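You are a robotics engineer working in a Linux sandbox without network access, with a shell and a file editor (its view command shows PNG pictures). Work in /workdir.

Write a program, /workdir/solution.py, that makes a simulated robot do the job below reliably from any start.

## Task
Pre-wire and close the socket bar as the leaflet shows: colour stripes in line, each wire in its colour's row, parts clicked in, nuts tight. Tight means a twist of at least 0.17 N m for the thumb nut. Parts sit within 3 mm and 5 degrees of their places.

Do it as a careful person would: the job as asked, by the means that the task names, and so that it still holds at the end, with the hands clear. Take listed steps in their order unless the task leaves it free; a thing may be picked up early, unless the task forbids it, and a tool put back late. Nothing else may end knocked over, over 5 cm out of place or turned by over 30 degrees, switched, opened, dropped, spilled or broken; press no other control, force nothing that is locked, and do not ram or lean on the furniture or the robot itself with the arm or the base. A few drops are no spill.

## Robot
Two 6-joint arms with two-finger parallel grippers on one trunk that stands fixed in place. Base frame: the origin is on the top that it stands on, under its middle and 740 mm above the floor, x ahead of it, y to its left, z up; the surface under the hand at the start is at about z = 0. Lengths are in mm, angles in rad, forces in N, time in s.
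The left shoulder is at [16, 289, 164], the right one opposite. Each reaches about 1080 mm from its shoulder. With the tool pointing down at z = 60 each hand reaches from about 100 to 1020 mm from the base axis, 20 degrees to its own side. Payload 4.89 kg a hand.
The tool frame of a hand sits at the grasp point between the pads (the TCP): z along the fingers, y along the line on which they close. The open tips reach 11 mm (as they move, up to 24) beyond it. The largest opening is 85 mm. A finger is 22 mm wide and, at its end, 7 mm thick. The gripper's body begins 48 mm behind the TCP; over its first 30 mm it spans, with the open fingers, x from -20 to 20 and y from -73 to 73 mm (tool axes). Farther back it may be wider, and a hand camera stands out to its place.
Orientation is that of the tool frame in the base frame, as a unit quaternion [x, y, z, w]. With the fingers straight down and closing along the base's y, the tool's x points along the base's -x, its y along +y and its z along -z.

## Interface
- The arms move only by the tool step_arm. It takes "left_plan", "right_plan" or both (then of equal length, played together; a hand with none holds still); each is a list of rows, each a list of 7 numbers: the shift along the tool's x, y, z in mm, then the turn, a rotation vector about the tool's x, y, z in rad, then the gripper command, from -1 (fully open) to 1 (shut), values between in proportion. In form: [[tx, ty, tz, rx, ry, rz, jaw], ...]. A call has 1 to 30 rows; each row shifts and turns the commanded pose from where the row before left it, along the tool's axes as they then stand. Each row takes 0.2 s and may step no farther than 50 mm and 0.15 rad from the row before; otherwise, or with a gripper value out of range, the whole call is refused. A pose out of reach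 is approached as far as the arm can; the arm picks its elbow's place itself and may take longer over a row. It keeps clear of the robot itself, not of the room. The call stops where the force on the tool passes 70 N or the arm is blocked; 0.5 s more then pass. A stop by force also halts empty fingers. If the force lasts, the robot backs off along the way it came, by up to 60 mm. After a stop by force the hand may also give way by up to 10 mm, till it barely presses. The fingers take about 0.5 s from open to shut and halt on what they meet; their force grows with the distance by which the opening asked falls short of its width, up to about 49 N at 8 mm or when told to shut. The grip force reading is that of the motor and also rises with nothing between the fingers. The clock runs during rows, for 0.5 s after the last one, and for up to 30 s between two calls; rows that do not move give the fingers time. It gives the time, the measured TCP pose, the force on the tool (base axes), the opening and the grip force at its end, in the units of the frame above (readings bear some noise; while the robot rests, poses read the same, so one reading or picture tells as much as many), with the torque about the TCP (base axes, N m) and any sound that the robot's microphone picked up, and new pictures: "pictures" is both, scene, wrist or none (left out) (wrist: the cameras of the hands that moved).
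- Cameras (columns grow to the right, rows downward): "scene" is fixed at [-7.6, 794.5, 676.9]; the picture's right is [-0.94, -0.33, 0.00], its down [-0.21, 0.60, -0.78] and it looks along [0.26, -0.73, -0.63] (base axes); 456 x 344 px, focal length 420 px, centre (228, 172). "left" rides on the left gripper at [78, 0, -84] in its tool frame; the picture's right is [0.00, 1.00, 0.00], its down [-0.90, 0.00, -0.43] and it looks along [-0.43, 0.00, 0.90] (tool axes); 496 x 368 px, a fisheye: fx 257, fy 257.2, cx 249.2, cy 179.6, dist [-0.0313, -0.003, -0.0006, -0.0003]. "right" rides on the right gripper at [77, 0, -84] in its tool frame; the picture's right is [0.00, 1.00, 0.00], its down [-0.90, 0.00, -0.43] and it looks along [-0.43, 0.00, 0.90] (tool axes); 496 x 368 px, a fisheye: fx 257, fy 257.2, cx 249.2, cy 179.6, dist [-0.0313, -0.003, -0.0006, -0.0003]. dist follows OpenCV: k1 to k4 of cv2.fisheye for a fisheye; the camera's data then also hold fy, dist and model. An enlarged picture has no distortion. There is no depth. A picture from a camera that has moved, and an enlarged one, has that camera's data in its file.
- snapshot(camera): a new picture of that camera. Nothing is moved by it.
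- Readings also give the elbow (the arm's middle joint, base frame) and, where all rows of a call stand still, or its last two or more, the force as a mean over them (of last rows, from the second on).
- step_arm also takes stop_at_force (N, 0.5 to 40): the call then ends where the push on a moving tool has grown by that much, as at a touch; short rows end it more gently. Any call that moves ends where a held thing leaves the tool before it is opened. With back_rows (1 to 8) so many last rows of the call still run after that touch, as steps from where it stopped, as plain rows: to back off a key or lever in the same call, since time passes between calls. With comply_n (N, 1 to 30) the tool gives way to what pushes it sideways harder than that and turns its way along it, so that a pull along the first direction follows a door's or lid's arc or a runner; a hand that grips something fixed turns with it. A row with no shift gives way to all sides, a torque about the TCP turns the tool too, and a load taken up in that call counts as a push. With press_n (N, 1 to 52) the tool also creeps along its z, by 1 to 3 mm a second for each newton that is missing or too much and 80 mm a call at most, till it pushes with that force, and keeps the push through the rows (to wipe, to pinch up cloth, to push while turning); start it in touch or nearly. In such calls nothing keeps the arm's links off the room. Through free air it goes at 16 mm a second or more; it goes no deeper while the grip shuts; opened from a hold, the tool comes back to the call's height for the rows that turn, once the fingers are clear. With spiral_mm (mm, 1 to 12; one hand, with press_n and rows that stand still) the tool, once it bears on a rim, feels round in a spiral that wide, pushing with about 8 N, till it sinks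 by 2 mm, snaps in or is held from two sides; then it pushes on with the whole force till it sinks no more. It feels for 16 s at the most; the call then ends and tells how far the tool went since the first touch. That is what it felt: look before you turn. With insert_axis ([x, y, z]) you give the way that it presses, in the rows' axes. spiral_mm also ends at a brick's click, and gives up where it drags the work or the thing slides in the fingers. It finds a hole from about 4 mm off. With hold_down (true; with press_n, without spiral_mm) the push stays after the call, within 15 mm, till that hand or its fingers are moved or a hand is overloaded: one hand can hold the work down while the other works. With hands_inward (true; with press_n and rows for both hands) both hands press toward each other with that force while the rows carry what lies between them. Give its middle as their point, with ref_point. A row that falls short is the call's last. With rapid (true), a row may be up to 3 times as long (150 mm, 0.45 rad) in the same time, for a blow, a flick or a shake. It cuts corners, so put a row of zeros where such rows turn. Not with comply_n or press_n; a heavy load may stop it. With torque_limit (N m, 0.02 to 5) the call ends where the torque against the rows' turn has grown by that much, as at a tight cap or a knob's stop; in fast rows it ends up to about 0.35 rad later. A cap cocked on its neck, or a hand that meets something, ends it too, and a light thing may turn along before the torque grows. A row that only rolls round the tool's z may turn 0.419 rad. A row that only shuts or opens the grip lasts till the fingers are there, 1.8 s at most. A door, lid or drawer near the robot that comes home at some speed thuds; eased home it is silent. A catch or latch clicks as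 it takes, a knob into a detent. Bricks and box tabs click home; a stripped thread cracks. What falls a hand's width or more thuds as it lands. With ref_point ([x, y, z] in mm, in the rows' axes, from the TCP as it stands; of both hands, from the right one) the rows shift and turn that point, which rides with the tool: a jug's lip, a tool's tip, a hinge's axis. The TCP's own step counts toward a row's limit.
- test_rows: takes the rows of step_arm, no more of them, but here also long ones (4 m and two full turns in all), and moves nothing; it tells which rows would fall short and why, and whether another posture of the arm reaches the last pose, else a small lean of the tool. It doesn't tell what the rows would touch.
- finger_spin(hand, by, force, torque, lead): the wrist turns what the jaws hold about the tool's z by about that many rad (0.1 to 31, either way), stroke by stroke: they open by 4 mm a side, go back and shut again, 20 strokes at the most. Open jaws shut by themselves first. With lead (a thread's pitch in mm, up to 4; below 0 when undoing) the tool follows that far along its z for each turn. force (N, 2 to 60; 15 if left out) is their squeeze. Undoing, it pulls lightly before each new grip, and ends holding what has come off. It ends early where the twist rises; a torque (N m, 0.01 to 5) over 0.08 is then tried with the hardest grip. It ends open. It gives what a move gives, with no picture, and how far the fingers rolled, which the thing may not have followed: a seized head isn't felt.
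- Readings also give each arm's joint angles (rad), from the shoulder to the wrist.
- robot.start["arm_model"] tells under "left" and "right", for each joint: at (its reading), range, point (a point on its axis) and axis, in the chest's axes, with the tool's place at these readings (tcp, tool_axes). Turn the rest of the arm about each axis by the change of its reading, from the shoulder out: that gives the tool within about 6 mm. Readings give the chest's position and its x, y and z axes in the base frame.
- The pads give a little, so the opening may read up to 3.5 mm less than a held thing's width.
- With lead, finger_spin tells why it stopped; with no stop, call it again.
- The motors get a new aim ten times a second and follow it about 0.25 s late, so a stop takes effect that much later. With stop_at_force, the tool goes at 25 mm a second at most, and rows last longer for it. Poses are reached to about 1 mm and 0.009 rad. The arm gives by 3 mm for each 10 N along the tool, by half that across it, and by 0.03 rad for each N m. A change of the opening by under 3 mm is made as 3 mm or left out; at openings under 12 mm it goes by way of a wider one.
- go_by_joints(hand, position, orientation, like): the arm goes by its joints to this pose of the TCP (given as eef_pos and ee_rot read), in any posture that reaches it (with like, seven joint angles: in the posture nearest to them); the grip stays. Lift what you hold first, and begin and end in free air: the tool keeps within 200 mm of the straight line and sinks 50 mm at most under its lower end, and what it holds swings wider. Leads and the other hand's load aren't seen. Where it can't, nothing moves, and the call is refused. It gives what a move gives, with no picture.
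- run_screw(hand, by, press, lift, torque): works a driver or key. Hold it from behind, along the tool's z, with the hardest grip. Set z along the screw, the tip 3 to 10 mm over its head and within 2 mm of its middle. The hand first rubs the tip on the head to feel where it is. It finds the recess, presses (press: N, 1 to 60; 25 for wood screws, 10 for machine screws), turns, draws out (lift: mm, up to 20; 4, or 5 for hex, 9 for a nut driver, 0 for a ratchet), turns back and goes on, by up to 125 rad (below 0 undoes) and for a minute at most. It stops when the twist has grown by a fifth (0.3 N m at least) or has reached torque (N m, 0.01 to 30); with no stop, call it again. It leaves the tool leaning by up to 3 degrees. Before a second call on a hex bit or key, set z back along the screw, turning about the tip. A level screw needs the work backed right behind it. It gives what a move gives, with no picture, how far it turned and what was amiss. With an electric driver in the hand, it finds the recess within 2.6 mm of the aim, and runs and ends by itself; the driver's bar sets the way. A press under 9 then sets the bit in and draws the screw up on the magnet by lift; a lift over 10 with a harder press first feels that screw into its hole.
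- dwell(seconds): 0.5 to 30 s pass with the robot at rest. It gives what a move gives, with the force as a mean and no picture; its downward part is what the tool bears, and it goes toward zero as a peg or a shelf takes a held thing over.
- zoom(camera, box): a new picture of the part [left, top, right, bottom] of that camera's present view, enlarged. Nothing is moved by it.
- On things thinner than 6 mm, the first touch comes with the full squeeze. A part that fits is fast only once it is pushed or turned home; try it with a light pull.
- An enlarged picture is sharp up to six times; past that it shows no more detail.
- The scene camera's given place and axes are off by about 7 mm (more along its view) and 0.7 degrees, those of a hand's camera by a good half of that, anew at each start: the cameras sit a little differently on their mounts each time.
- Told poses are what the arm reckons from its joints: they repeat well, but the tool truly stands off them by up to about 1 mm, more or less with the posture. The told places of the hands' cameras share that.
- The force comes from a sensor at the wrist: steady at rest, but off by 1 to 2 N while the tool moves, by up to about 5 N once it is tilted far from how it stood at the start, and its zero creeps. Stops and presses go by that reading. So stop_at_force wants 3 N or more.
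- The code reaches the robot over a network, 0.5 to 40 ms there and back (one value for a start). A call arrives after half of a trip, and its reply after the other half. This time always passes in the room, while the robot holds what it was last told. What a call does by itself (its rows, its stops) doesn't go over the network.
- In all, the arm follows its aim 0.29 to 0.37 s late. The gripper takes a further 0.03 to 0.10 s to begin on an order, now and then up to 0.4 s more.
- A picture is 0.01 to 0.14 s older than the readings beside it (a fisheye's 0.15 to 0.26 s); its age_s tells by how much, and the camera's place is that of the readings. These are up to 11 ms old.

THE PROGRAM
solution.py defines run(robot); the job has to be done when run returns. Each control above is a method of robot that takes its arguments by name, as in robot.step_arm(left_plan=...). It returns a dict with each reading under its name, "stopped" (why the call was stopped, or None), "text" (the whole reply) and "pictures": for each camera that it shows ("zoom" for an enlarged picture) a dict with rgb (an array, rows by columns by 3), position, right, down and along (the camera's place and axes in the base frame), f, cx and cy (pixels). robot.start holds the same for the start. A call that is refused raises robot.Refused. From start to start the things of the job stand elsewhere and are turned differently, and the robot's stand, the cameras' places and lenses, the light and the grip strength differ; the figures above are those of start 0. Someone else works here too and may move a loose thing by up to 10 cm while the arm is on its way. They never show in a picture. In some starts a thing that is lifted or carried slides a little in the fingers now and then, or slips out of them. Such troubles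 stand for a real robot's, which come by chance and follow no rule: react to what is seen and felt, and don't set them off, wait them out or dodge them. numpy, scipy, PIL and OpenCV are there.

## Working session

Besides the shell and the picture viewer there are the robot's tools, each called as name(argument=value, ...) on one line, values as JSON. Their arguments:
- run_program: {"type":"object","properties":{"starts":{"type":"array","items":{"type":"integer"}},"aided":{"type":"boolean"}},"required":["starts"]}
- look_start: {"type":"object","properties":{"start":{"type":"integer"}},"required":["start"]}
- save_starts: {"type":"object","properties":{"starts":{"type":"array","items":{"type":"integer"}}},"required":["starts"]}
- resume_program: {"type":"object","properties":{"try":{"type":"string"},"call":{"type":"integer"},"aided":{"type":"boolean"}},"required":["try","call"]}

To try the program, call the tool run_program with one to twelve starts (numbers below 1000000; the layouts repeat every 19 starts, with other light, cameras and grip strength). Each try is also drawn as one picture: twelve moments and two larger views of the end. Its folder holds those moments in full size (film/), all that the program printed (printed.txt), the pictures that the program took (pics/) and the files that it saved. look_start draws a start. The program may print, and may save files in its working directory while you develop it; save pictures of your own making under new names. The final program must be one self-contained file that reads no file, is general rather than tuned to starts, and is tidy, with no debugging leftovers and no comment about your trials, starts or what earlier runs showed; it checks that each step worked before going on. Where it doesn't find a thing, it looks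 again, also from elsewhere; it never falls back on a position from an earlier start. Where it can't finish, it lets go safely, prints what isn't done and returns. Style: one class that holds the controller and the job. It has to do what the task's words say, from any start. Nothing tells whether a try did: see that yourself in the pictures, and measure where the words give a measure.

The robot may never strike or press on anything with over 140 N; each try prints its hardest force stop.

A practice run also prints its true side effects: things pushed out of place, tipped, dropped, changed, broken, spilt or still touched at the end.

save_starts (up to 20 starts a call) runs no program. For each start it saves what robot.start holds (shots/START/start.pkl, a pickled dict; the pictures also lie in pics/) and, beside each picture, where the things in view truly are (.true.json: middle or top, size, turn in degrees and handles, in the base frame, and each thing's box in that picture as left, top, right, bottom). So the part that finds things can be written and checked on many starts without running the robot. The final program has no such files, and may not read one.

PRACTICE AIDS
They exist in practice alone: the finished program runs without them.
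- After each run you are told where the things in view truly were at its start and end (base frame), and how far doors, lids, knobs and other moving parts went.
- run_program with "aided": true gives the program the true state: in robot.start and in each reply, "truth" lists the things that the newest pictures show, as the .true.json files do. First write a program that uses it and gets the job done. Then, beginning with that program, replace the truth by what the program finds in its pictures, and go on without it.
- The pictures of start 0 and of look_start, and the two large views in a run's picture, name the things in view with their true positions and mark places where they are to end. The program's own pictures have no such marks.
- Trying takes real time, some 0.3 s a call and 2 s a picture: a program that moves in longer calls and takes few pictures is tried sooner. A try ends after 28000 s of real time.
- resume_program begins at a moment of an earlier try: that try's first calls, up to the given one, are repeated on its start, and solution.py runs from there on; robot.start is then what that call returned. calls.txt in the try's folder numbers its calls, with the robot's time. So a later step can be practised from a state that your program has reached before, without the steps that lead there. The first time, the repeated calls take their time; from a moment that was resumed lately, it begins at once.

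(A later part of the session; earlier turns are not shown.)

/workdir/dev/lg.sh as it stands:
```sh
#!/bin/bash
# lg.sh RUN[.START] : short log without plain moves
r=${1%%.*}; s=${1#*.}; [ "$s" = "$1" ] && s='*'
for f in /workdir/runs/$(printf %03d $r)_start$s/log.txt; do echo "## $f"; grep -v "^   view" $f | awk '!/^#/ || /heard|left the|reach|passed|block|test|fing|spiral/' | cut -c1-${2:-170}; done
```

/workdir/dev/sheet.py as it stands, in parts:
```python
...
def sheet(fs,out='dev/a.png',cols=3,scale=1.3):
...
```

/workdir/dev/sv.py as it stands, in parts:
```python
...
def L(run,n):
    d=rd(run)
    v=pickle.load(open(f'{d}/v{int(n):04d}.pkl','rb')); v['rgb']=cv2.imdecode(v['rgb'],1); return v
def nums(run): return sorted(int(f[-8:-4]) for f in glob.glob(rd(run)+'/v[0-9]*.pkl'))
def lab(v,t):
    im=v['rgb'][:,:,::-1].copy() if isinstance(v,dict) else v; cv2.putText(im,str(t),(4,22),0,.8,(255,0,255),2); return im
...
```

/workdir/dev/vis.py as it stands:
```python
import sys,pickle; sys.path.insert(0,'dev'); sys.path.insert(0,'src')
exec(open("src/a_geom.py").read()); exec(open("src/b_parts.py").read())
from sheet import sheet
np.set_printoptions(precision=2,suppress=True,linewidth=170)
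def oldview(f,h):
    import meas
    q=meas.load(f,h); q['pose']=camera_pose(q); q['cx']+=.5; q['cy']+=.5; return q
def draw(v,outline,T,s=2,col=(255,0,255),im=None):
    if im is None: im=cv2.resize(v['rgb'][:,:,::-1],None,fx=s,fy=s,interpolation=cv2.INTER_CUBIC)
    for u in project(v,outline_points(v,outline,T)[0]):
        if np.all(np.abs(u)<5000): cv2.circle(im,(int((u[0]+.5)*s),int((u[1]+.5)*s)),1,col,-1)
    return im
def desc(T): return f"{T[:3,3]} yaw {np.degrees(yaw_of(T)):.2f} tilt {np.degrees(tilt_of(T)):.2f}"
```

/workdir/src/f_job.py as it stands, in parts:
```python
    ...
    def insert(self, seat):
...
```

run_program(starts=[1,2,3,4,5,6])

```text
start 1: the program ran to its end; ended at 325 s after 162 calls; force stops 0; side effects: none; picture: runs/033_start1/film.png
truly, at the start (base frame, mm): back cover middle [440.0, -110.0, 28.0], turned -89.0 degrees; switch module middle [230.0, 13.0, 21.0], turned -180.0 degrees; socket module middle [248.0, 172.0, 21.0], turned -72.0 degrees; socket module middle [141.0, 270.0, 13.0], turned -42.0 degrees; socket module middle [346.0, 49.0, 21.0], turned -171.0 degrees; green link wire middle [280.0, -332.0, 24.0], turned -90.0 degrees; green link wire middle [280.0, -386.0, 24.0], turned -90.0 degrees; green link wire middle [280.0, -440.0, 24.0], turned -90.0 degrees; blue link wire middle [325.0, -332.0, 24.0], turned -90.0 degrees; blue link wire middle [325.0, -386.0, 24.0], turned -90.0 degrees; blue link wire middle [325.0, -440.0, 24.0], turned -90.0 degrees; red link wire middle [235.0, -332.0, 24.0], turned -90.0 degrees; red link wire middle [235.0, -386.0, 24.0], turned -90.0 degrees; red link wire middle [235.0, -440.0, 24.0], turned -90.0 degrees; red tail wire middle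 [233.0, -480.0, 45.0], turned -90.0 degrees; green tail wire middle [278.0, -480.0, 45.0], turned -90.0 degrees
truly, at the end (base frame, mm): back cover middle [440.0, -110.0, 28.0], turned -89.0 degrees; switch module middle [299.0, -59.0, 22.0], turned -90.0 degrees; socket module middle [299.0, -107.0, 22.0], turned -90.0 degrees; socket module middle [125.0, 171.0, 13.0], turned -37.0 degrees; socket module middle [299.0, -155.0, 22.0], turned -90.0 degrees; green link wire middle [279.0, -332.0, 24.0], turned -90.0 degrees; green link wire middle [279.0, -386.0, 24.0], turned -90.0 degrees; green link wire middle [279.0, -440.0, 24.0], turned -90.0 degrees; blue link wire middle [324.0, -332.0, 24.0], turned -90.0 degrees; blue link wire middle [324.0, -386.0, 24.0], turned -90.0 degrees; blue link wire middle [324.0, -440.0, 24.0], turned -90.0 degrees; red link wire middle [234.0, -332.0, 24.0], turned -90.0 degrees; red link wire middle [234.0, -386.0, 24.0], turned -90.0 degrees; red link wire middle [234.0, -440.0, 24.0], turned -90.0 degrees; red tail wire middle [233.0, -480.0, 45.0], turned -90.0 degrees; green tail wire middle [278.0, -480.0, 45.0], turned -90.0 degrees
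Trying again: the socket module slipped out of the fingers.
Stopped: no socket module is in sight. Not fitted: socket module, green link, red link, blue link, green link, red link, blue link, green link, red link, blue link, green tail, red tail, blue tail, back cover, cable bush, thumb nut, thumb nut

start 2: the program ran to its end; ended at 176 s after 121 calls; force stops 0; side effects: none; picture: runs/033_start2/film.png
truly, at the start (base frame, mm): back cover middle [390.0, 40.0, 28.0], turned -89.0 degrees; switch module middle [257.0, 221.0, 21.0], turned 0.0 degrees; socket module middle [179.0, 34.0, 21.0], turned -161.0 degrees; socket module middle [184.0, 409.0, 19.0], turned 13.0 degrees; socket module middle [270.0, 342.0, 21.0], turned 55.0 degrees; green link wire middle [231.0, -182.0, 24.0], turned -90.0 degrees; green link wire middle [231.0, -236.0, 24.0], turned -90.0 degrees; green link wire middle [231.0, -290.0, 24.0], turned -90.0 degrees; blue link wire middle [276.0, -182.0, 24.0], turned -90.0 degrees; blue link wire middle [276.0, -236.0, 24.0], turned -90.0 degrees; blue link wire middle [276.0, -290.0, 24.0], turned -90.0 degrees; red link wire middle [186.0, -182.0, 24.0], turned -90.0 degrees; red link wire middle [186.0, -236.0, 24.0], turned -90.0 degrees; red link wire middle [186.0, -290.0, 24.0], turned -90.0 degrees; red tail wire middle [183.0, -330.0, 45.0], turned -90.0 degrees; green tail wire middle [228.0, -331.0, 45.0], turned -90.0 degrees
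truly, at the end (base frame, mm): back cover middle [390.0, 40.0, 28.0], turned -89.0 degrees; switch module middle [250.0, 93.0, 22.0], turned -90.0 degrees; socket module middle [179.0, 34.0, 21.0], turned -161.0 degrees; socket module middle [184.0, 410.0, 19.0], turned 13.0 degrees; socket module middle [270.0, 342.0, 21.0], turned 55.0 degrees; green link wire middle [231.0, -182.0, 24.0], turned -90.0 degrees; green link wire middle [231.0, -236.0, 24.0], turned -90.0 degrees; green link wire middle [231.0, -290.0, 24.0], turned -90.0 degrees; blue link wire middle [276.0, -182.0, 24.0], turned -90.0 degrees; blue link wire middle [276.0, -236.0, 24.0], turned -90.0 degrees; blue link wire middle [276.0, -290.0, 24.0], turned -90.0 degrees; red link wire middle [186.0, -182.0, 24.0], turned -90.0 degrees; red link wire middle [186.0, -236.0, 24.0], turned -90.0 degrees; red link wire middle [186.0, -290.0, 24.0], turned -90.0 degrees; red tail wire middle [183.0, -330.0, 45.0], turned -90.0 degrees; green tail wire middle [228.0, -331.0, 45.0], turned -90.0 degrees
Stopped: the socket module can't be gripped where it lies. Not fitted: socket module, socket module, socket module, green link, red link, blue link, green link, red link, blue link, green link, red link, blue link, green tail, red tail, blue tail, back cover, cable bush, thumb nut, thumb nut

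start 3: the program ran to its end; ended at 176 s after 116 calls; force stops 0; side effects: none; picture: runs/033_start3/film.png
truly, at the start (base frame, mm): back cover middle [390.0, 40.0, 28.0], turned -89.0 degrees; switch module middle [186.0, 212.0, 21.0], turned -144.0 degrees; socket module middle [158.0, 9.0, 21.0], turned 21.0 degrees; socket module middle [298.0, 387.0, 21.0], turned 61.0 degrees; socket module middle [223.0, 414.0, 18.0], turned 168.0 degrees; green link wire middle [230.0, -182.0, 24.0], turned -90.0 degrees; green link wire middle [230.0, -236.0, 24.0], turned -90.0 degrees; green link wire middle [230.0, -290.0, 24.0], turned -90.0 degrees; blue link wire middle [275.0, -182.0, 24.0], turned -90.0 degrees; blue link wire middle [275.0, -236.0, 24.0], turned -90.0 degrees; blue link wire middle [275.0, -290.0, 24.0], turned -90.0 degrees; red link wire middle [185.0, -182.0, 24.0], turned -90.0 degrees; red link wire middle [185.0, -236.0, 24.0], turned -90.0 degrees; red link wire middle [185.0, -290.0, 24.0], turned -90.0 degrees; red tail wire middle [183.0, -330.0, 45.0], turned -90.0 degrees; green tail wire middle [228.0, -330.0, 45.0], turned -90.0 degrees
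truly, at the end (base frame, mm): back cover middle [390.0, 40.0, 28.0], turned -89.0 degrees; switch module middle [249.0, 93.0, 22.0], turned -90.0 degrees; socket module middle [158.0, 9.0, 21.0], turned 21.0 degrees; socket module middle [298.0, 387.0, 21.0], turned 61.0 degrees; socket module middle [222.0, 414.0, 18.0], turned 168.0 degrees; green link wire middle [229.0, -182.0, 24.0], turned -90.0 degrees; green link wire middle [229.0, -236.0, 24.0], turned -90.0 degrees; green link wire middle [229.0, -290.0, 24.0], turned -90.0 degrees; blue link wire middle [274.0, -182.0, 24.0], turned -90.0 degrees; blue link wire middle [274.0, -236.0, 24.0], turned -90.0 degrees; blue link wire middle [274.0, -290.0, 24.0], turned -90.0 degrees; green tail wire middle [228.0, -330.0, 45.0], turned -90.0 degrees; blue tail wire middle [273.0, -330.0, 45.0], turned -90.0 degrees; cable bush middle [313.0, 207.0, 15.0], turned 88.0 degrees; thumb nut middle [313.0, -132.0, 16.0], turned 161.0 degrees; thumb nut middle [413.0, -306.0, 16.0], turned -21.0 degrees
Stopped: the socket module can't be gripped where it lies. Not fitted: socket module, socket module, socket module, green link, red link, blue link, green link, red link, blue link, green link, red link, blue link, green tail, red tail, blue tail, back cover, cable bush, thumb nut, thumb nut

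start 4: the program ran to its end; ended at 434 s after 258 calls; force stops 0; side effects: none; picture: runs/033_start4/film.png
truly, at the start (base frame, mm): back cover middle [440.0, 90.0, 28.0], turned -89.0 degrees; switch module middle [201.0, 374.0, 21.0], turned -86.0 degrees; socket module middle [261.0, 284.0, 21.0], turned -143.0 degrees; socket module middle [308.0, 434.0, 21.0], turned -45.0 degrees; socket module middle [336.0, 261.0, 21.0], turned 167.0 degrees; green link wire middle [280.0, -132.0, 24.0], turned -90.0 degrees; green link wire middle [280.0, -186.0, 24.0], turned -90.0 degrees; green link wire middle [280.0, -240.0, 24.0], turned -90.0 degrees; blue link wire middle [325.0, -132.0, 24.0], turned -90.0 degrees; blue link wire middle [325.0, -186.0, 24.0], turned -90.0 degrees; blue link wire middle [325.0, -240.0, 24.0], turned -90.0 degrees; red link wire middle [235.0, -132.0, 24.0], turned -90.0 degrees; red link wire middle [235.0, -186.0, 24.0], turned -90.0 degrees; red link wire middle [235.0, -240.0, 24.0], turned -90.0 degrees; red tail wire middle [233.0, -280.0, 45.0], turned -90.0 degrees; green tail wire middle [278.0, -280.0, 45.0], turned -90.0 degrees
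truly, at the end (base frame, mm): back cover middle [440.0, 90.0, 28.0], turned -89.0 degrees; switch module middle [301.0, 141.0, 22.0], turned -90.0 degrees; socket module middle [301.0, 45.0, 23.0], turned -90.0 degrees; socket module middle [301.0, 93.0, 22.0], turned -90.0 degrees; socket module middle [301.0, -3.0, 22.0], turned -90.0 degrees; green link wire middle [279.0, -132.0, 24.0], turned -90.0 degrees; green link wire middle [280.0, -186.0, 24.0], turned -90.0 degrees; green link wire middle [280.0, -240.0, 24.0], turned -90.0 degrees; blue link wire middle [324.0, -132.0, 24.0], turned -90.0 degrees; blue link wire middle [325.0, -186.0, 24.0], turned -90.0 degrees; blue link wire middle [325.0, -240.0, 24.0], turned -90.0 degrees; red link wire middle [234.0, -132.0, 24.0], turned -90.0 degrees; red link wire middle [235.0, -186.0, 24.0], turned -90.0 degrees; red link wire middle [235.0, -240.0, 24.0], turned -90.0 degrees; red tail wire middle [233.0, -280.0, 45.0], turned -90.0 degrees; green tail wire middle [277.0, -285.0, 45.0], turned -88.0 degrees
Trying again: the socket module is not where it was.
Trying again: a finger met something beside the green link.
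Trying again: a finger met something beside the green link.
Trying again: a finger met something beside the green link.
Trying again: a finger met something beside the green link.
Trying again: a finger met something beside the green link.
Trying again: a finger met something beside the green link.
Trying again: a finger met something beside the green link.
Trying again: a finger met something beside the green link.
Trying again: a finger met something beside the green link.
Trying again: a finger met something beside the green link.
Stopped: the green link was not fitted in ten attempts. Not fitted: green link, red link, blue link, green link, red link, blue link, green link, red link, blue link, green tail, red tail, blue tail, back cover, cable bush, thumb nut, thumb nut

start 5: the program ran to its end; ended at 138 s after 128 calls; force stops 0; side effects: none; picture: runs/033_start5/film.png
truly, at the start (base frame, mm): back cover middle [390.0, 140.0, 28.0], turned -89.0 degrees; switch module middle [200.0, 440.0, 21.0], turned -88.0 degrees; socket module middle [211.0, 340.0, 21.0], turned -57.0 degrees; socket module middle [221.0, 516.0, 18.0], turned 60.0 degrees; socket module middle [304.0, 456.0, 21.0], turned 62.0 degrees; blue link wire middle [275.0, -82.0, 24.0], turned -90.0 degrees; blue link wire middle [275.0, -136.0, 24.0], turned -90.0 degrees; blue link wire middle [275.0, -190.0, 24.0], turned -90.0 degrees; blue tail wire middle [273.0, -230.0, 45.0], turned -90.0 degrees; cable bush middle [386.0, 318.0, 15.0], turned 19.0 degrees; thumb nut middle [411.0, -89.0, 16.0], turned 65.0 degrees; thumb nut middle [341.0, -209.0, 16.0], turned -85.0 degrees; socket bar leaflet middle [572.0, 168.0, 133.0], turned -90.0 degrees
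truly, at the end (base frame, mm): back cover middle [390.0, 140.0, 28.0], turned -89.0 degrees; switch module middle [200.0, 440.0, 21.0], turned -88.0 degrees; socket module middle [211.0, 340.0, 21.0], turned -57.0 degrees; socket module middle [221.0, 516.0, 18.0], turned 60.0 degrees; socket module middle [304.0, 456.0, 21.0], turned 62.0 degrees; blue link wire middle [275.0, -82.0, 24.0], turned -90.0 degrees; cable bush middle [386.0, 318.0, 15.0], turned 19.0 degrees; thumb nut middle [411.0, -89.0, 16.0], turned 65.0 degrees; thumb nut middle [341.0, -209.0, 16.0], turned -85.0 degrees; socket bar frame middle [250.0, 120.0, 41.0], turned -90.0 degrees; socket bar board middle [295.0, 120.0, 9.0], turned -90.0 degrees
Stopped: the switch module can't be gripped where it lies. Not fitted: switch module, socket module, socket module, socket module, green link, red link, blue link, green link, red link, blue link, green link, red link, blue link, green tail, red tail, blue tail, back cover, cable bush, thumb nut, thumb nut

start 6: the program ran to its end; ended at 1132 s after 481 calls; force stops 0; side effects: none; picture: runs/033_start6/film.png
truly, at the start (base frame, mm): back cover middle [409.0, -50.0, 28.0], turned -89.0 degrees; switch module middle [241.0, 464.0, 21.0], turned 105.0 degrees; socket module middle [273.0, 542.0, 13.0], turned -48.0 degrees; socket module middle [335.0, 355.0, 21.0], turned -86.0 degrees; green link wire middle [280.0, -82.0, 24.0], turned -90.0 degrees; green link wire middle [280.0, -136.0, 24.0], turned -90.0 degrees; green link wire middle [280.0, -190.0, 24.0], turned -90.0 degrees; blue link wire middle [325.0, -82.0, 24.0], turned -90.0 degrees; blue link wire middle [325.0, -136.0, 24.0], turned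 -90.0 degrees; blue link wire middle [325.0, -190.0, 24.0], turned -90.0 degrees; red link wire middle [235.0, -82.0, 24.0], turned -90.0 degrees; red link wire middle [235.0, -136.0, 24.0], turned -90.0 degrees; red link wire middle [235.0, -190.0, 24.0], turned -90.0 degrees; red tail wire middle [233.0, -230.0, 45.0], turned -90.0 degrees; green tail wire middle [278.0, -230.0, 45.0], turned -90.0 degrees; blue tail wire middle [323.0, -230.0, 45.0], turned -90.0 degrees
truly, at the end (base frame, mm): back cover middle [300.0, 120.0, 41.0], turned -90.0 degrees; switch module middle [299.0, 192.0, 22.0], turned -90.0 degrees; socket module middle [299.0, 144.0, 22.0], turned -90.0 degrees; socket module middle [299.0, 96.0, 22.0], turned -90.0 degrees; green link wire middle [299.0, 72.0, 41.0], turned -90.0 degrees; green link wire middle [299.0, 120.0, 41.0], turned -90.0 degrees; blue link wire middle [314.0, 120.0, 41.0], turned -90.0 degrees; blue link wire middle [314.0, 168.0, 41.0], turned -90.0 degrees; blue link wire middle [314.0, 72.0, 41.0], turned -90.0 degrees; cable bush middle [300.0, 204.0, 65.0], turned -90.0 degrees; thumb nut middle [299.0, 242.0, 69.0], turned 172.0 degrees; thumb nut middle [299.0, -2.0, 69.0], turned -67.0 degrees; socket bar frame middle [299.0, 120.0, 41.0], turned -90.0 degrees; socket bar board middle [344.0, 120.0, 9.0], turned -90.0 degrees
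The socket bar is assembled.
```

```bash
cd /workdir; python3 dev/an.py 33
```

```text
## 1 layout 1
  survey {'gl': 3, 'gt': 1, 'rl': 3, 'rt': 2, 'bl': 3, 'bt': 1, 'bc': 1, 'sm': 4, 'cb': 1, 'tn': 1}
  1/84 #84 177s step r [206.3, 115.1, 140.4] y118.7 t0.7 F[0.5, -0.5, 0.5] o0.0 g28.2 stopped in row 8 (right hand): the held thing left the tool; the comman
  1/84 RETRY the socket module slipped out of the fingers
  1/102 spiral [-1.4 1.1 5.36]
  3/158 STOPPED no socket module is in sight
## 2 layout 2
  survey {'gl': 3, 'gt': 1, 'rl': 3, 'rt': 1, 'bl': 3, 'bt': 1, 'sm': 4, 'cb': 1, 'tn': 3}
  0/67 spiral [-0.12 1.86 4.81]
  1/80 #80 170s step r [183.9, 396.2, 140.5] y117.9 t0.3 F[0.4, -0.1, 0.7] o55.6 g0.0 right hand out of reach, approached as far as the arm can: row 13 (row 
  1/81 locate socket module [183.83 413.28 32.36] r[15.1 -3.67] yaw -166.68 0.99 d 7.8
  1/117 STOPPED the socket module can't be gripped where it lies
  1/120 #120 176s step r [184.9, 396.7, 297.6] y117.9 t0.4 F[0.1, 0.2, -0.5] o85.3 g0.1 right hand out of reach, approached as far as the arm can: row 3 (row 
  1/121 #121 176s step r [187.8, 402.7, 297.3] y116.4 t0.4 F[0.7, -0.5, 0.2] o85.3 g0.0 right hand out of reach, approached as far as the arm can: row 1 (row 
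## 3 layout 3
  0/63 bar [3.03 0.44 0. ] r[0. 0.] yaw -0.00 0.54
  0/67 spiral [-0.07 -1.62 4.52]
  1/76 locate socket module [221.79 417.14 30.6 ] r[-13.04 -2.89] yaw -12.31 1.0 d 6.76
  1/112 STOPPED the socket module can't be gripped where it lies
  1/115 #115 175s step r [219.3, 422.1, 256.0] y90.9 t0.9 F[-0.5, -0.3, -0.4] o85.2 g0.0 right hand out of reach, approached as far as the arm can: row 2 (row
  1/116 #116 176s step r [220.4, 422.3, 255.9] y90.3 t1.0 F[-0.2, -0.2, -0.6] o85.2 g0.0 right hand out of reach, approached as far as the arm can: row 1 (row
## 4 layout 4
  survey {'gl': 3, 'rl': 3, 'rt': 1, 'bl': 3, 'bt': 1, 'sm': 4, 'tn': 4, 'cb': 1}
  1/98 spiral [1.53 0.7 5.35]
  3/130 locate socket module [336.98 260.49 33.84] r[0. 0.] yaw -13.08 0.52 d 0.12
  3/132 RETRY the socket module is not where it was
  3/134 #134 238s step r [362.3, 288.7, 320.5] y57.3 t10.7 F[1.0, 0.5, 0.0] o66.7 g0.0 right hand out of reach, approached as far as the arm can: row 4 (row 4
  4/163 RETRY a finger met something beside the green link
  4/255 STOPPED the green link was not fitted in ten attempts
## 5 layout 5
  0/87 #87 132s step r [200.0, 420.0, 152.0] y68.8 t0.4 F[-0.1, -0.5, -0.5] o85.1 g0.2 right hand out of reach, approached as far as the arm can: row 25 (row
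  0/124 STOPPED the switch module can't be gripped where it lies
  0/127 #127 137s step r [199.0, 420.2, 251.1] y68.7 t0.5 F[-0.6, -0.6, -0.7] o85.1 g0.1 right hand out of reach, approached as far as the arm can: row 2 (row
  0/128 #128 138s step r [217.1, 422.4, 250.7] y64.6 t0.4 F[-0.9, -0.4, 0.3] o85.1 g0.2 right hand out of reach, approached as far as the arm can: row 1 (row 
## 6 layout 6
  0/57 #57 136s step r [217.8, 410.7, 152.1] y-4.8 t11.6 F[-0.5, -1.2, -0.2] o85.3 g0.0 right hand out of reach, approached as far as the arm can: row 19 (ro
  13/325 locate green tail [ 278.11 -231.71 8.58] r[-5.73 3.7 ] yaw 89.75 0.91 d 5.76
  14/355 #355 588s step l [287.4, 202.7, 93.3] y-0.3 t0.8 F[0.7, 3.4, 8.3] o3.7 g41.9 {'press_n': 9, 'spiral_mm': 3, 'insert_axis': [-0.0006161664093873834, -0
  14/355 spiral [ 1.58 -1.13 0.34]
  15/376 spiral [ 0.13 0.9 13.84]
  15/383 spiral [ 0.64 -1.31 -0.8 ]
  17/421 #421 721s step l [302.5, 204.9, 89.6] y-0.5 t0.4 F[-1.2, -0.5, 4.2] o18.7 g46.5 {'stop_at_force': 11} heard: pop
  18/444 spiral [-1.64 -0.01 6.28]
  19/466 stud [0. 0. 0.] r[0. 0.] yaw 0.00 0.0
  19/470 spiral [-0.5 0.06 5.94]
```

```bash
cd /workdir && dev/lg.sh 33.6 130 | grep -v "SAVED\|plan\|check" | sed -n '/===== 13/,$p'; for s in 1 2 3 4; do dev/lg.sh 33.$s 110 | grep "cal\|^   bar\|lowered\|spiral \[" | head -14; echo; done
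```

```text
   ===== 13 green tail
   locate green tail [ 282.54 -228.05    8.91] r[-7.12  2.57] yaw 89.88 0.87 d 4.15
   locate green tail [ 278.11 -231.71    8.58] r[-5.73  3.7 ] yaw 89.75 0.91 d 5.76
   bar [-0.35  0.   -0.01] r[0. 0.] yaw -0.01 0.97
   held [-0.06 -0.17 -0.03] r[ 0.07 -0.01] yaw 0.00 1.0
   lowered 0.62 lag [-0.25  0.75] [-0.23  0.4 ] off [ 0.42 -0.07]
#335 532s step l [298.9, 203.5, 92.2] y-0.3 t0.4 F[-5.4, 1.1, 17.0] o3.7 g41.7   heard: snap
   released -0.57 clicked True
   ===== 14 red tail
   locate red tail [ 233.03 -230.98    8.72] r[-4.65  4.16] yaw 89.76 0.98 d 1.94
   locate red tail [ 232.75 -231.16    8.63] r[-4.84  3.93] yaw 89.78 0.98 d 0.35
   bar [-0.02  0.02 -0.01] r[0. 0.] yaw -0.06 0.95
   held [-0.68 -0.16 -0.4 ] r[ 0.01 -0.16] yaw -0.01 0.98
   lowered 8.34 lag [ 0.33 -0.43] [-0.2  -0.33] off [0.08 0.37]
#355 588s step l [287.4, 202.7, 93.3] y-0.3 t0.8 F[0.7, 3.4, 8.3] o3.7 g41.9 {'press_n': 9, 'spiral_mm': 3, 'insert_axis': [-0.000
   spiral [ 1.58 -1.13  0.34]
#356 589s step l [287.4, 202.8, 92.5] y-0.1 t0.4 F[-1.3, 6.4, 16.6] o3.7 g41.5   heard: snap
   released -0.56 clicked True
   ===== 15 blue tail
   locate blue tail [ 323.86 -231.25    8.89] r[-8.31  2.15] yaw 89.93 0.93 d 1.17
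   locate blue tail [ 323.35 -231.68    8.76] r[-5.89  4.03] yaw 89.69 0.96 d 0.67
   bar [-0.46  1.04 -0.  ] r[0. 0.] yaw 0.04 0.83
   held [ 0.14 -0.2   0.04] r[0.   0.03] yaw -0.01 0.8
   lowered 13.84 lag [0.54 0.25] [0.33 0.77] off [-0.37 -0.8 ]
#376 644s step l [316.2, 204.1, 111.9] y0.5 t0.5 F[0.2, -0.9, 8.1] o3.7 g42.5 {'press_n': 9, 'spiral_mm': 3, 'insert_axis': [0.005
   spiral [ 0.13  0.9  13.84]
   bar [ 0.1  -0.57 -0.  ] r[0. 0.] yaw 0.02 0.81
   held [ 0.13 -0.13  0.04] r[0.07 0.03] yaw -0.01 0.77
   lowered 13.8 lag [ 0.75 -0.63] [0.11 0.08] off [ 0.04 -0.41]
#383 667s step l [317.4, 202.1, 97.3] y-1.0 t1.3 F[-0.1, 0.7, 1.1] o3.7 g41.8 {'press_n': 9, 'spiral_mm': 3, 'insert_axis': [0.006
   spiral [ 0.64 -1.31 -0.8 ]
   released -0.76 clicked True
   ===== 16 back cover
   locate back cover [407.58 -49.74  49.06] r[0. 0.] yaw 90.61 0.92 d 1.66
   locate back cover [407.53 -49.75  49.15] r[0. 0.] yaw 90.62 0.91 d 0.11
   bar [ 0.44 -1.15 -0.  ] r[0. 0.] yaw 0.14 0.79
   held [-0.25 -0.06  0.31] r[-0.   -0.08] yaw -0.12 0.89
   lowered 0.16 lag [0.12 0.08] [-0.26 -0.05] off [-0.03  0.47]
   released 0.65 clicked False
   ===== 17 cable bush
   locate cable bush [473.94 211.03  22.01] r[0. 0.] yaw 155.53 0.99 d 0.58
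   locate cable bush [474.1  210.86  21.36] r[0. 0.] yaw 155.54 0.94 d 0.69
   bar [ 1.1  -0.53 -0.  ] r[0. 0.] yaw -0.04 0.93
   held [ 0.2  -0.18  0.15] r[ 0.   -0.04] yaw 0.09 0.95
#421 721s step l [302.5, 204.9, 89.6] y-0.5 t0.4 F[-1.2, -0.5, 4.2] o18.7 g46.5 {'stop_at_force': 11}  heard: pop
   lowered 0.63 lag [-0.62 -0.6 ] [-0.03 -0.55] off [ 0.24 -0.01]
#424 725s step l [302.1, 204.7, 88.0] y-0.3 t0.3 F[-11.5, 0.6, 36.9] o18.7 g47.0   heard: snap
#426 727s step l [302.8, 205.7, 88.2] y-0.5 t0.2 F[0.0, -0.1, 1.0] o29.6 g0.1   heard: snap
   released -0.87 clicked True
   ===== 18 thumb nut
   locate thumb nut [ 392.83 -241.79   24.39] r[0. 0.] yaw -120.04 0.91 d 3.18
   locate thumb nut [ 393.02 -241.73   23.51] r[0. 0.] yaw -120.04 0.88 d 0.9
   bar [ 0.23 -0.17 -0.01] r[0. 0.] yaw 0.01 0.89
   stud [ 0.2  -0.29  0.  ] r[0. 0.] yaw -0.00 0.65
   held [ 0.33 -0.17  0.16] r[-0.  0.] yaw 0.00 0.96
   lowered 12.28 lag [ 0.02 -1.12] [ 0.03 -0.2 ] off [0.06 0.19]
#444 758s step l [298.6, -0.2, 98.4] y-45.5 t0.2 F[0.2, -0.7, 1.6] o24.8 g46.8 {'press_n': 9, 'spiral_mm': 3, 'insert_axis': [5.69
   spiral [-1.64 -0.01  6.28]
   released 6.27 clicked False
#450 829s fing l [298.1, -0.7, 95.7] y166.1 t0.8 F[0.0, -0.3, 0.5] o37.7 g0.0 {'by': 31, 'force': 15, 'torque': 0.25, 'lead': 1.0}
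#451 891s fing l [299.8, -1.7, 93.5] y165.9 t0.3 F[-0.1, -0.1, 0.3] o37.7 g0.0 {'by': 31, 'force': 15, 'torque': 0.25, 'lead': 1.0
#452 925s fing l [298.9, -1.6, 94.0] y-51.8 t0.7 F[-0.1, -0.1, 0.4] o37.1 g0.1 {'by': 31, 'force': 15, 'torque': 0.25, 'lead': 1.0
   ===== 19 thumb nut
   locate thumb nut [486.4  -40.04  24.27] r[0. 0.] yaw -87.06 0.94 d 2.6
   locate thumb nut [486.7  -39.82  23.27] r[0. 0.] yaw -87.06 0.88 d 1.07
   bar [-1.18  0.87 -0.02] r[0. 0.] yaw 0.00 0.9
   stud [0. 0. 0.] r[0. 0.] yaw 0.00 0.0
   held [ 0.02 -0.2  -0.02] r[ 0. -0.] yaw -0.00 0.93
   lowered 11.44 lag [-0.09 -0.46] [-0.14  0.03] off [-0.3   0.06]
#470 958s step l [300.4, 241.9, 97.7] y-90.2 t0.2 F[0.6, -0.4, 1.3] o24.8 g46.4 {'press_n': 9, 'spiral_mm': 3, 'insert_axis': [0.0
   spiral [-0.5   0.06  5.94]
   released 5.94 clicked False
#476 1030s fing l [300.7, 242.4, 95.2] y-159.4 t0.6 F[0.4, -0.1, 0.7] o36.4 g0.1 {'by': 31, 'force': 15, 'torque': 0.25, 'lead': 1
#477 1092s fing l [299.9, 242.1, 92.1] y-159.6 t0.6 F[0.5, -0.3, 0.1] o36.0 g0.0 {'by': 31, 'force': 15, 'torque': 0.25, 'lead': 1
#478 1126s fing l [300.1, 242.2, 91.1] y-23.0 t1.4 F[0.6, 0.0, -0.1] o36.0 g0.1 {'by': 31, 'force': 15, 'torque': 0.25, 'lead': 1.
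   cal left 7 [-3.96  3.86  3.43 -0.02 -0.26  0.35] 0.1 [ 300.18 -130.33   21.22] r[0. 0.] yaw 90.11
   cal right 7 [ 3.96  0.33 -6.49 -0.02  0.54  0.17] 0.14 [ 300.71 -130.24   21.56] r[0. 0.] yaw 90.02
   SAVED at call 51
   bar [ 0.    0.14 -0.  ] r[0. 0.] yaw -0.01 0.99
   lowered 4.67 lag [-0.92  0.89] [-0.12  0.26] off [0.37 0.23]
   SAVED at call 73
   bar [0.   0.11 0.  ] r[0. 0.] yaw -0.01 0.98
   lowered 7.36 lag [0.59 0.6 ] [ 0.28 -0.21] off [-0.1  0.1]
   spiral [-1.4   1.1   5.36]
   SAVED at call 107
   bar [-0.22  1.41 -0.01] r[0. 0.] yaw -0.01 0.76
   lowered 4.99 lag [0.3  0.94] [-0.04  0.08] off [ 0.46 -0.02]
   SAVED at call 127

   cal left 7 [-2.98  3.06 -2.72 -0.1   0.29  0.05] 0.12 [250.13  19.77  21.16] r[0. 0.] yaw 90.09
   cal right 7 [ 0.93  0.65 -8.37  0.3  -0.17 -0.08] 0.1 [249.84  19.43  21.54] r[0. 0.] yaw 90.10
   SAVED at call 50
   bar [0.   0.21 0.01] r[0. 0.] yaw 0.01 0.91
   lowered 7.21 lag [-0.34 -0.07] [0.08 0.03] off [-0.12  0.26]
   spiral [-0.12  1.86  4.81]
   SAVED at call 73

   cal left 7 [-4.97  0.59  6.2  -0.11  0.28 -0.09] 0.09 [249.93  19.72  21.23] r[0. 0.] yaw 90.03
   cal right 7 [-0.92  2.97 -6.04 -0.01 -0.17  0.35] 0.07 [249.46  19.86  20.78] r[0. 0.] yaw 90.03
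   SAVED at call 50
   bar [3.03 0.44 0.  ] r[0. 0.] yaw -0.00 0.54
   lowered 10.52 lag [-0.62 -0.61] [ 0.12 -0.2 ] off [ 0.03 -0.62]
   spiral [-0.07 -1.62  4.52]
   SAVED at call 72

   cal left 7 [ 3.    2.04  0.61 -0.23  0.29  0.46] 0.13 [299.48  69.05  20.71] r[0. 0.] yaw 89.92
   cal right 7 [ 2.97  0.83 -2.46 -0.28  0.24 -0.04] 0.08 [300.54  68.63  21.24] r[0. 0.] yaw 89.94
   SAVED at call 50
   bar [0.   0.24 0.  ] r[0. 0.] yaw -0.02 0.86
   lowered 6.41 lag [0.64 0.29] [0.03 0.25] off [-0.04 -0.15]
   SAVED at call 82
   bar [ 0.    0.02 -0.01] r[0. 0.] yaw 0.02 0.83
   lowered 7.45 lag [0.   0.28] [-0.23 -0.14] off [0.23 0.4 ]
   spiral [1.53 0.7  5.35]
   SAVED at call 104
   bar [ 0.74 -0.89  0.  ] r[0. 0.] yaw 0.00 0.99
   lowered 4.69 lag [ 0.38 -0.19] [0.01 0.27] off [-0.11 -0.28]
   SAVED at call 124
   bar [-0.48  0.34 -0.01] r[0. 0.] yaw -0.02 0.8
```

```bash
cd /workdir && sed -n '/===== 15/,/===== 16/p' runs/033_start6/log.txt | cut -c1-135 | sed 's/step l //' | grep -v "locate\|bar\|held"; grep -h "spiral_mm" runs/033_start6/log.txt | sed 's/.*}//' | cut -c1-250;  python3 dev/sv.py 33.6 4 0.7 349-352 360 370-373 378-381 387 418-419 428 465-467
```

```text
   ===== 15 blue tail
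   plan blue tail left stops 0 cost 0.44 w 3.3 lean 0.08 0.0 [ 0.    0.   68.82] [ 84.  -15.    4.9] r[0. 0.] yaw 45.00
#362 604s [322.0, -232.5, 166.0] y-119.2 t0.5 F[0.1, 0.3, 0.2] o13.9 g0.1  
   view 363
   plan blue tail left stops 0 cost 0.8 w 3.3 lean 0.15 0.0 [ 0.    0.   68.82] [ 84.  -15.    4.9] r[0. 0.] yaw 45.00
#365 614s [315.3, -229.5, 134.9] y-44.2 t8.3 F[0.6, 0.3, 0.7] o13.9 g0.2  
   view 366
#367 615s [317.7, -227.8, 110.4] y-44.8 t7.3 F[0.2, -0.2, 0.9] o13.9 g0.0  
#368 618s [317.6, -227.8, 80.3] y-44.8 t7.4 F[0.0, -0.1, 0.9] o13.9 g0.0 {'stop_at_force': 10} 
#369 618s [317.6, -227.9, 80.3] y-44.8 t7.4 F[-0.1, -0.3, 0.8] o3.7 g41.9  
#370 620s [316.6, -226.4, 95.0] y-44.8 t7.4 F[0.0, 0.0, -0.1] o3.7 g41.6  
#371 624s [316.2, 203.1, 132.7] y-0.2 t0.5 F[-0.2, -0.3, 0.8] o3.7 g42.2  
   view 372
   view 373
#374 626s [315.6, 202.1, 112.3] y-0.2 t0.5 F[-0.3, 0.0, 8.6] o3.7 g42.4  
#375 627s [315.7, 202.4, 111.9] y-0.2 t0.5 F[0.0, -0.3, 2.3] o3.7 g41.8 {'stop_at_force': 11} stopped in row 4 (left hand): the 
   lowered 13.84 lag [0.54 0.25] [0.33 0.77] off [-0.37 -0.8 ]
#376 644s [316.2, 204.1, 111.9] y0.5 t0.5 F[0.2, -0.9, 8.1] o3.7 g42.5 {'press_n': 9, 'spiral_mm': 3, 'insert_axis': [0.00566670
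   spiral [ 0.13  0.9  13.84]
#377 645s [314.8, 204.1, 132.5] y-1.3 t0.2 F[0.1, -0.5, 0.6] o3.7 g41.2  
#378 648s [315.0, 204.1, 132.4] y-1.1 t0.3 F[0.0, -0.1, 0.8] o3.7 g41.8  
   view 379
   view 380
#381 650s [316.6, 203.3, 112.2] y-1.1 t0.2 F[-1.1, -0.4, 8.2] o3.7 g41.4  
#382 651s [316.8, 203.0, 111.9] y-1.1 t0.0 F[-0.4, -0.4, 2.2] o3.7 g41.6 {'stop_at_force': 11} stopped in row 4 (left hand): the
   lowered 13.8 lag [ 0.75 -0.63] [0.11 0.08] off [ 0.04 -0.41]
#383 667s [317.4, 202.1, 97.3] y-1.0 t1.3 F[-0.1, 0.7, 1.1] o3.7 g41.8 {'press_n': 9, 'spiral_mm': 3, 'insert_axis': [0.00620566
   spiral [ 0.64 -1.31 -0.8 ]
#384 668s [317.4, 202.1, 97.3] y-1.0 t1.3 F[-0.1, 0.5, 1.0] o3.7 g42.6  
#385 669s [317.4, 202.1, 97.2] y-1.0 t1.3 F[-0.2, -0.2, 0.7] o13.9 g0.2  
#386 671s [317.4, 201.9, 152.4] y-1.0 t1.3 F[-0.1, -0.3, 0.5] o13.9 g0.1  
   released -0.76 clicked True
   view 387
   check [1.18 0.26 0.  ] r[-2.32  2.13] yaw -0.04 0.86
   SAVED at call 387
   ===== 16 back cover
  the left tool went since the first touch: [1.5, -1.4, -0.8] heard: pop
  the left tool went since the first touch: [0.2, 2.0, 0.1]
 stopped in row 2 (left hand): it sank and bears again, or is held from two sides; the commanded pose is now the measured one the left tool went since the first touch: [0.6, -1.4, -14.9] heard: snap
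 stopped in row 2 (left hand): it sank and bears again, or is held from two sides; the commanded pose is now the measured one the left tool went since the first touch: [-1.7, -0.2, -6.2]
 stopped in row 2 (left hand): it sank and bears again, or is held from two sides; the commanded pose is now the measured one the left tool went since the first touch: [-0.3, 0.1, -5.5]
```

View /workdir/dev/a.png

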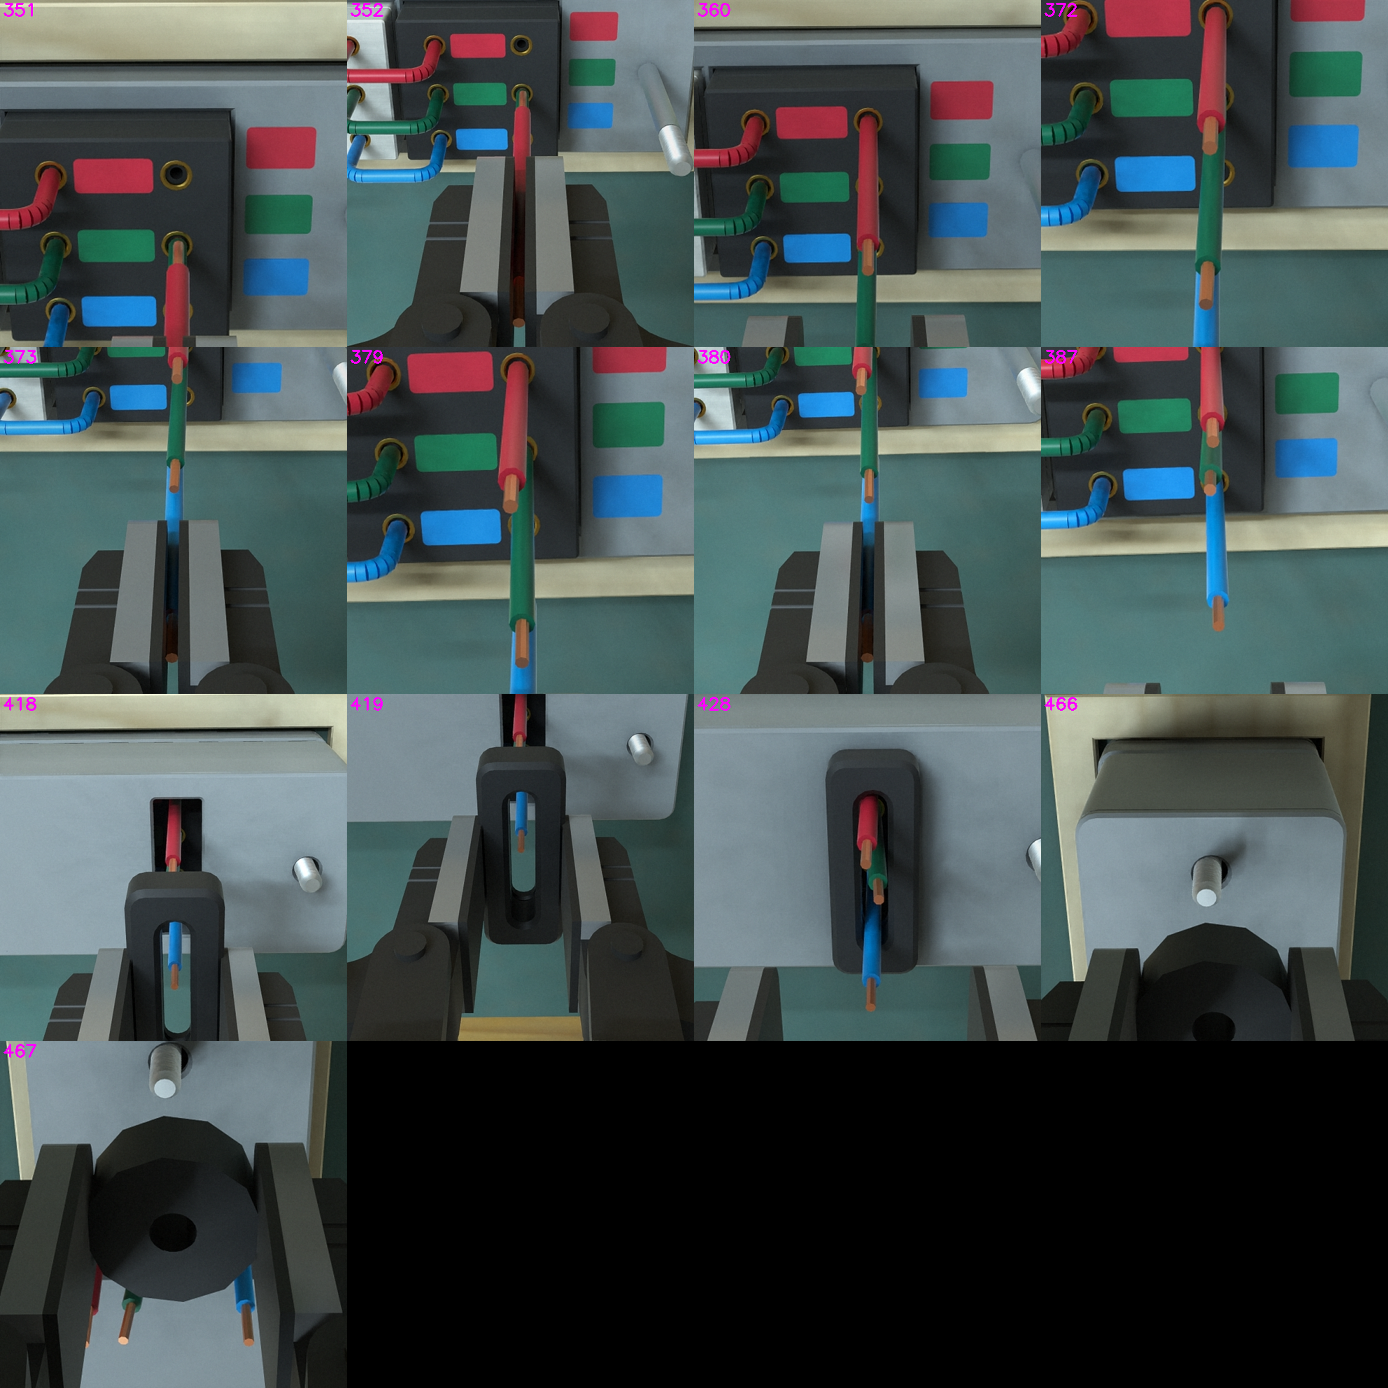

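```bash
cd /workdir
grep -h "test\|out of reach" runs/033_start2/log.txt | cut -c1-330 | sed -n '1,4p;8,10p'; echo;  grep -h "test\|out of reach" runs/033_start5/log.txt | cut -c1-330 | sed -n '1,3p;20,21p;34,37p'; grep "^#2[0-2] " runs/033_start5/log.txt | cut -c1-100; grep -h "noted" runs/033_start[124]/log.txt | grep -v module | cut -c1-100; python3 - <<'EOP'
import sys; sys.path.insert(0,'dev')
from sv import *
ims=[lab(L('33.2',n),f'2/{n}') for n in nums('33.2')[16:19]]+[lab(L('33.4',n),f'4/{n}') for n in nums('33.4')[16:22] if n!=44]+[lab(L('33.1',n),f'1/{n}') for n in (nums('33.1')[18:22])]
sheet(ims,cols=4,scale=.75)
EOP
```

```text
#74 test right hand would fall short: row 5, 6, 7 (row 5: the arm would meet the other arm; short by 19.0 mm and 0.0 rad; another posture of the arm reaches the last pose)
#75 test right hand would fall short: row 4, 5, 6, 7, 8 (row 4: the arm would meet the other arm; short by 18.0 mm and 0.07 rad; another posture of the arm reaches the last pose)
#76 test right hand would fall short: row 5, 6, 7 (row 5: the arm would meet the other arm; short by 16.0 mm and 0.0 rad; another posture of the arm reaches the last pose)
#77 test right hand would fall short: row 4, 5, 6, 7, 8 (row 4: the arm would meet the other arm; short by 18.0 mm and 0.07 rad; another posture of the arm reaches the last pose)
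#83 test right hand would fall short: row 2, 3, 4, 5, 6, 7, 8, 9 (row 2: the arm would meet the other arm; short by 7.0 mm and 0.611 rad; another posture of the arm reaches the last pose)
#84 test right hand would fall short: row 3, 4, 5, 6, 7, 8 (row 3: the arm would meet the robot's body; short by 4.0 mm and 0.227 rad; another posture of the arm reaches the last pose)
#85 test right hand would fall short: row 3, 4, 5, 6, 7, 8 (row 3: the arm would meet the robot's body; short by 5.0 mm and 0.384 rad; another posture of the arm reaches the last pose)

#51 test right hand would fall short: row 4, 5, 6, 7, 8 (row 4: the arm would meet the other arm; short by 44.0 mm and 0.314 rad; another posture of the arm reaches the last pose)
#52 test right hand would fall short: row 4, 5, 6, 7, 8 (row 4: the arm would meet the other arm; short by 44.0 mm and 0.314 rad; another posture of the arm reaches the last pose)
#53 test right hand would fall short: row 4, 5, 6, 7 (row 4: the arm would meet the other arm; short by 43.0 mm and 0.052 rad; another posture of the arm reaches the last pose)
#70 test right hand would fall short: row 8, 9, 10 (row 8: the arm would meet the robot's body; short by 41.0 mm and 0.0 rad; another posture of the arm reaches the last pose)
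#71 test right hand would fall short: row 8, 9, 10 (row 8: the arm would meet the robot's body; short by 41.0 mm and 0.0 rad; another posture of the arm reaches the last pose)
#84 test right hand would fall short: row 8, 9, 10 (row 8: the arm would meet the robot's body; short by 41.0 mm and 0.0 rad; another posture of the arm reaches the last pose)
#85 test right hand would fall short: row 8, 9, 10 (row 8: the arm would meet the robot's body; short by 41.0 mm and 0.0 rad; another posture of the arm reaches the last pose)
#86 test right hand would fall short: row 4, 5, 6, 7 (row 4: the arm would meet the other arm; short by 9.0 mm and 0.035 rad; another posture of the arm reaches the last pose)
#87 132s step r [200.0, 420.0, 152.0] y68.8 t0.4 F[-0.1, -0.5, -0.5] o85.1 g0.2   right hand out of reach, approached as far as the arm can: row 25 (row 25: the arm would meet the other arm; short by 9.0 mm and 0.052 rad)
#20 56s step l [220.1, 218.0, 350.5] y-20.3 t0.0 F[0.4, -0.4, 0.3] o85.1 g0.0  
#21 58s step l [-57.3, 191.1, 350.2] y-86.0 t0.2 F[0.6, -0.3, 0.1] o85.1 g0.0  
#22 64s step r [292.7, -308.3, 350.1] y-5.6 t0.2 F[-0.3, -0.5, -0.5] o85.1 g0.1  
   noted back cover [ 440.57 -109.74   49.86] r[0. 0.] yaw 91.02 0.92
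   noted cable bush [379.69 -46.88  22.06] r[0. 0.] yaw -173.77 1.0
   noted thumb nut [ 444.08 -377.89   24.06] r[0. 0.] yaw -142.53 1.0
   noted thumb nut [ 493.81 -342.11   24.06] r[0. 0.] yaw -126.71 1.0
   noted back cover [ 440.82 -109.6    49.73] r[0. 0.] yaw 91.03 0.93
   noted cable bush [379.45 -46.6   22.05] r[0. 0.] yaw -173.85 1.0
   noted thumb nut [ 444.38 -377.96   24.05] r[0. 0.] yaw -130.66 1.0
   noted back cover [ 440.85 -109.37   49.21] r[0. 0.] yaw 91.02 0.77
   noted cable bush [379.25 -45.56  22.05] r[0. 0.] yaw -174.42 1.0
   noted thumb nut [ 443.63 -376.69   24.05] r[0. 0.] yaw -145.01 1.0
   noted thumb nut [ 493.18 -341.09   24.05] r[0. 0.] yaw -133.41 1.0
   noted cable bush [389.58 235.44  22.04] r[0. 0.] yaw -89.91 1.0
   noted thumb nut [397.86 116.78  24.04] r[0. 0.] yaw -89.03 1.0
   noted thumb nut [325.44 -86.72  24.04] r[0. 0.] yaw 166.59 1.0
   noted thumb nut [394.24 140.34  24.04] r[0. 0.] yaw -88.93 1.0
   noted thumb nut [ 344.59 -341.66   24.04] r[0. 0.] yaw -96.40 1.0
   noted thumb nut [450.19 167.59  23.74] r[0. 0.] yaw -90.26 1.0
   noted cable bush [364.73 190.61  21.74] r[0. 0.] yaw -177.37 1.0
   noted thumb nut [364.68 -35.31  23.74] r[0. 0.] yaw -169.64 1.0
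   noted thumb nut [ 392.4  -252.08   23.74] r[0. 0.] yaw -168.71 1.0
   noted thumb nut [445.96 188.26  23.74] r[0. 0.] yaw -88.15 1.0
   noted cable bush [364.95 190.79  21.74] r[0. 0.] yaw -176.38 1.0
```

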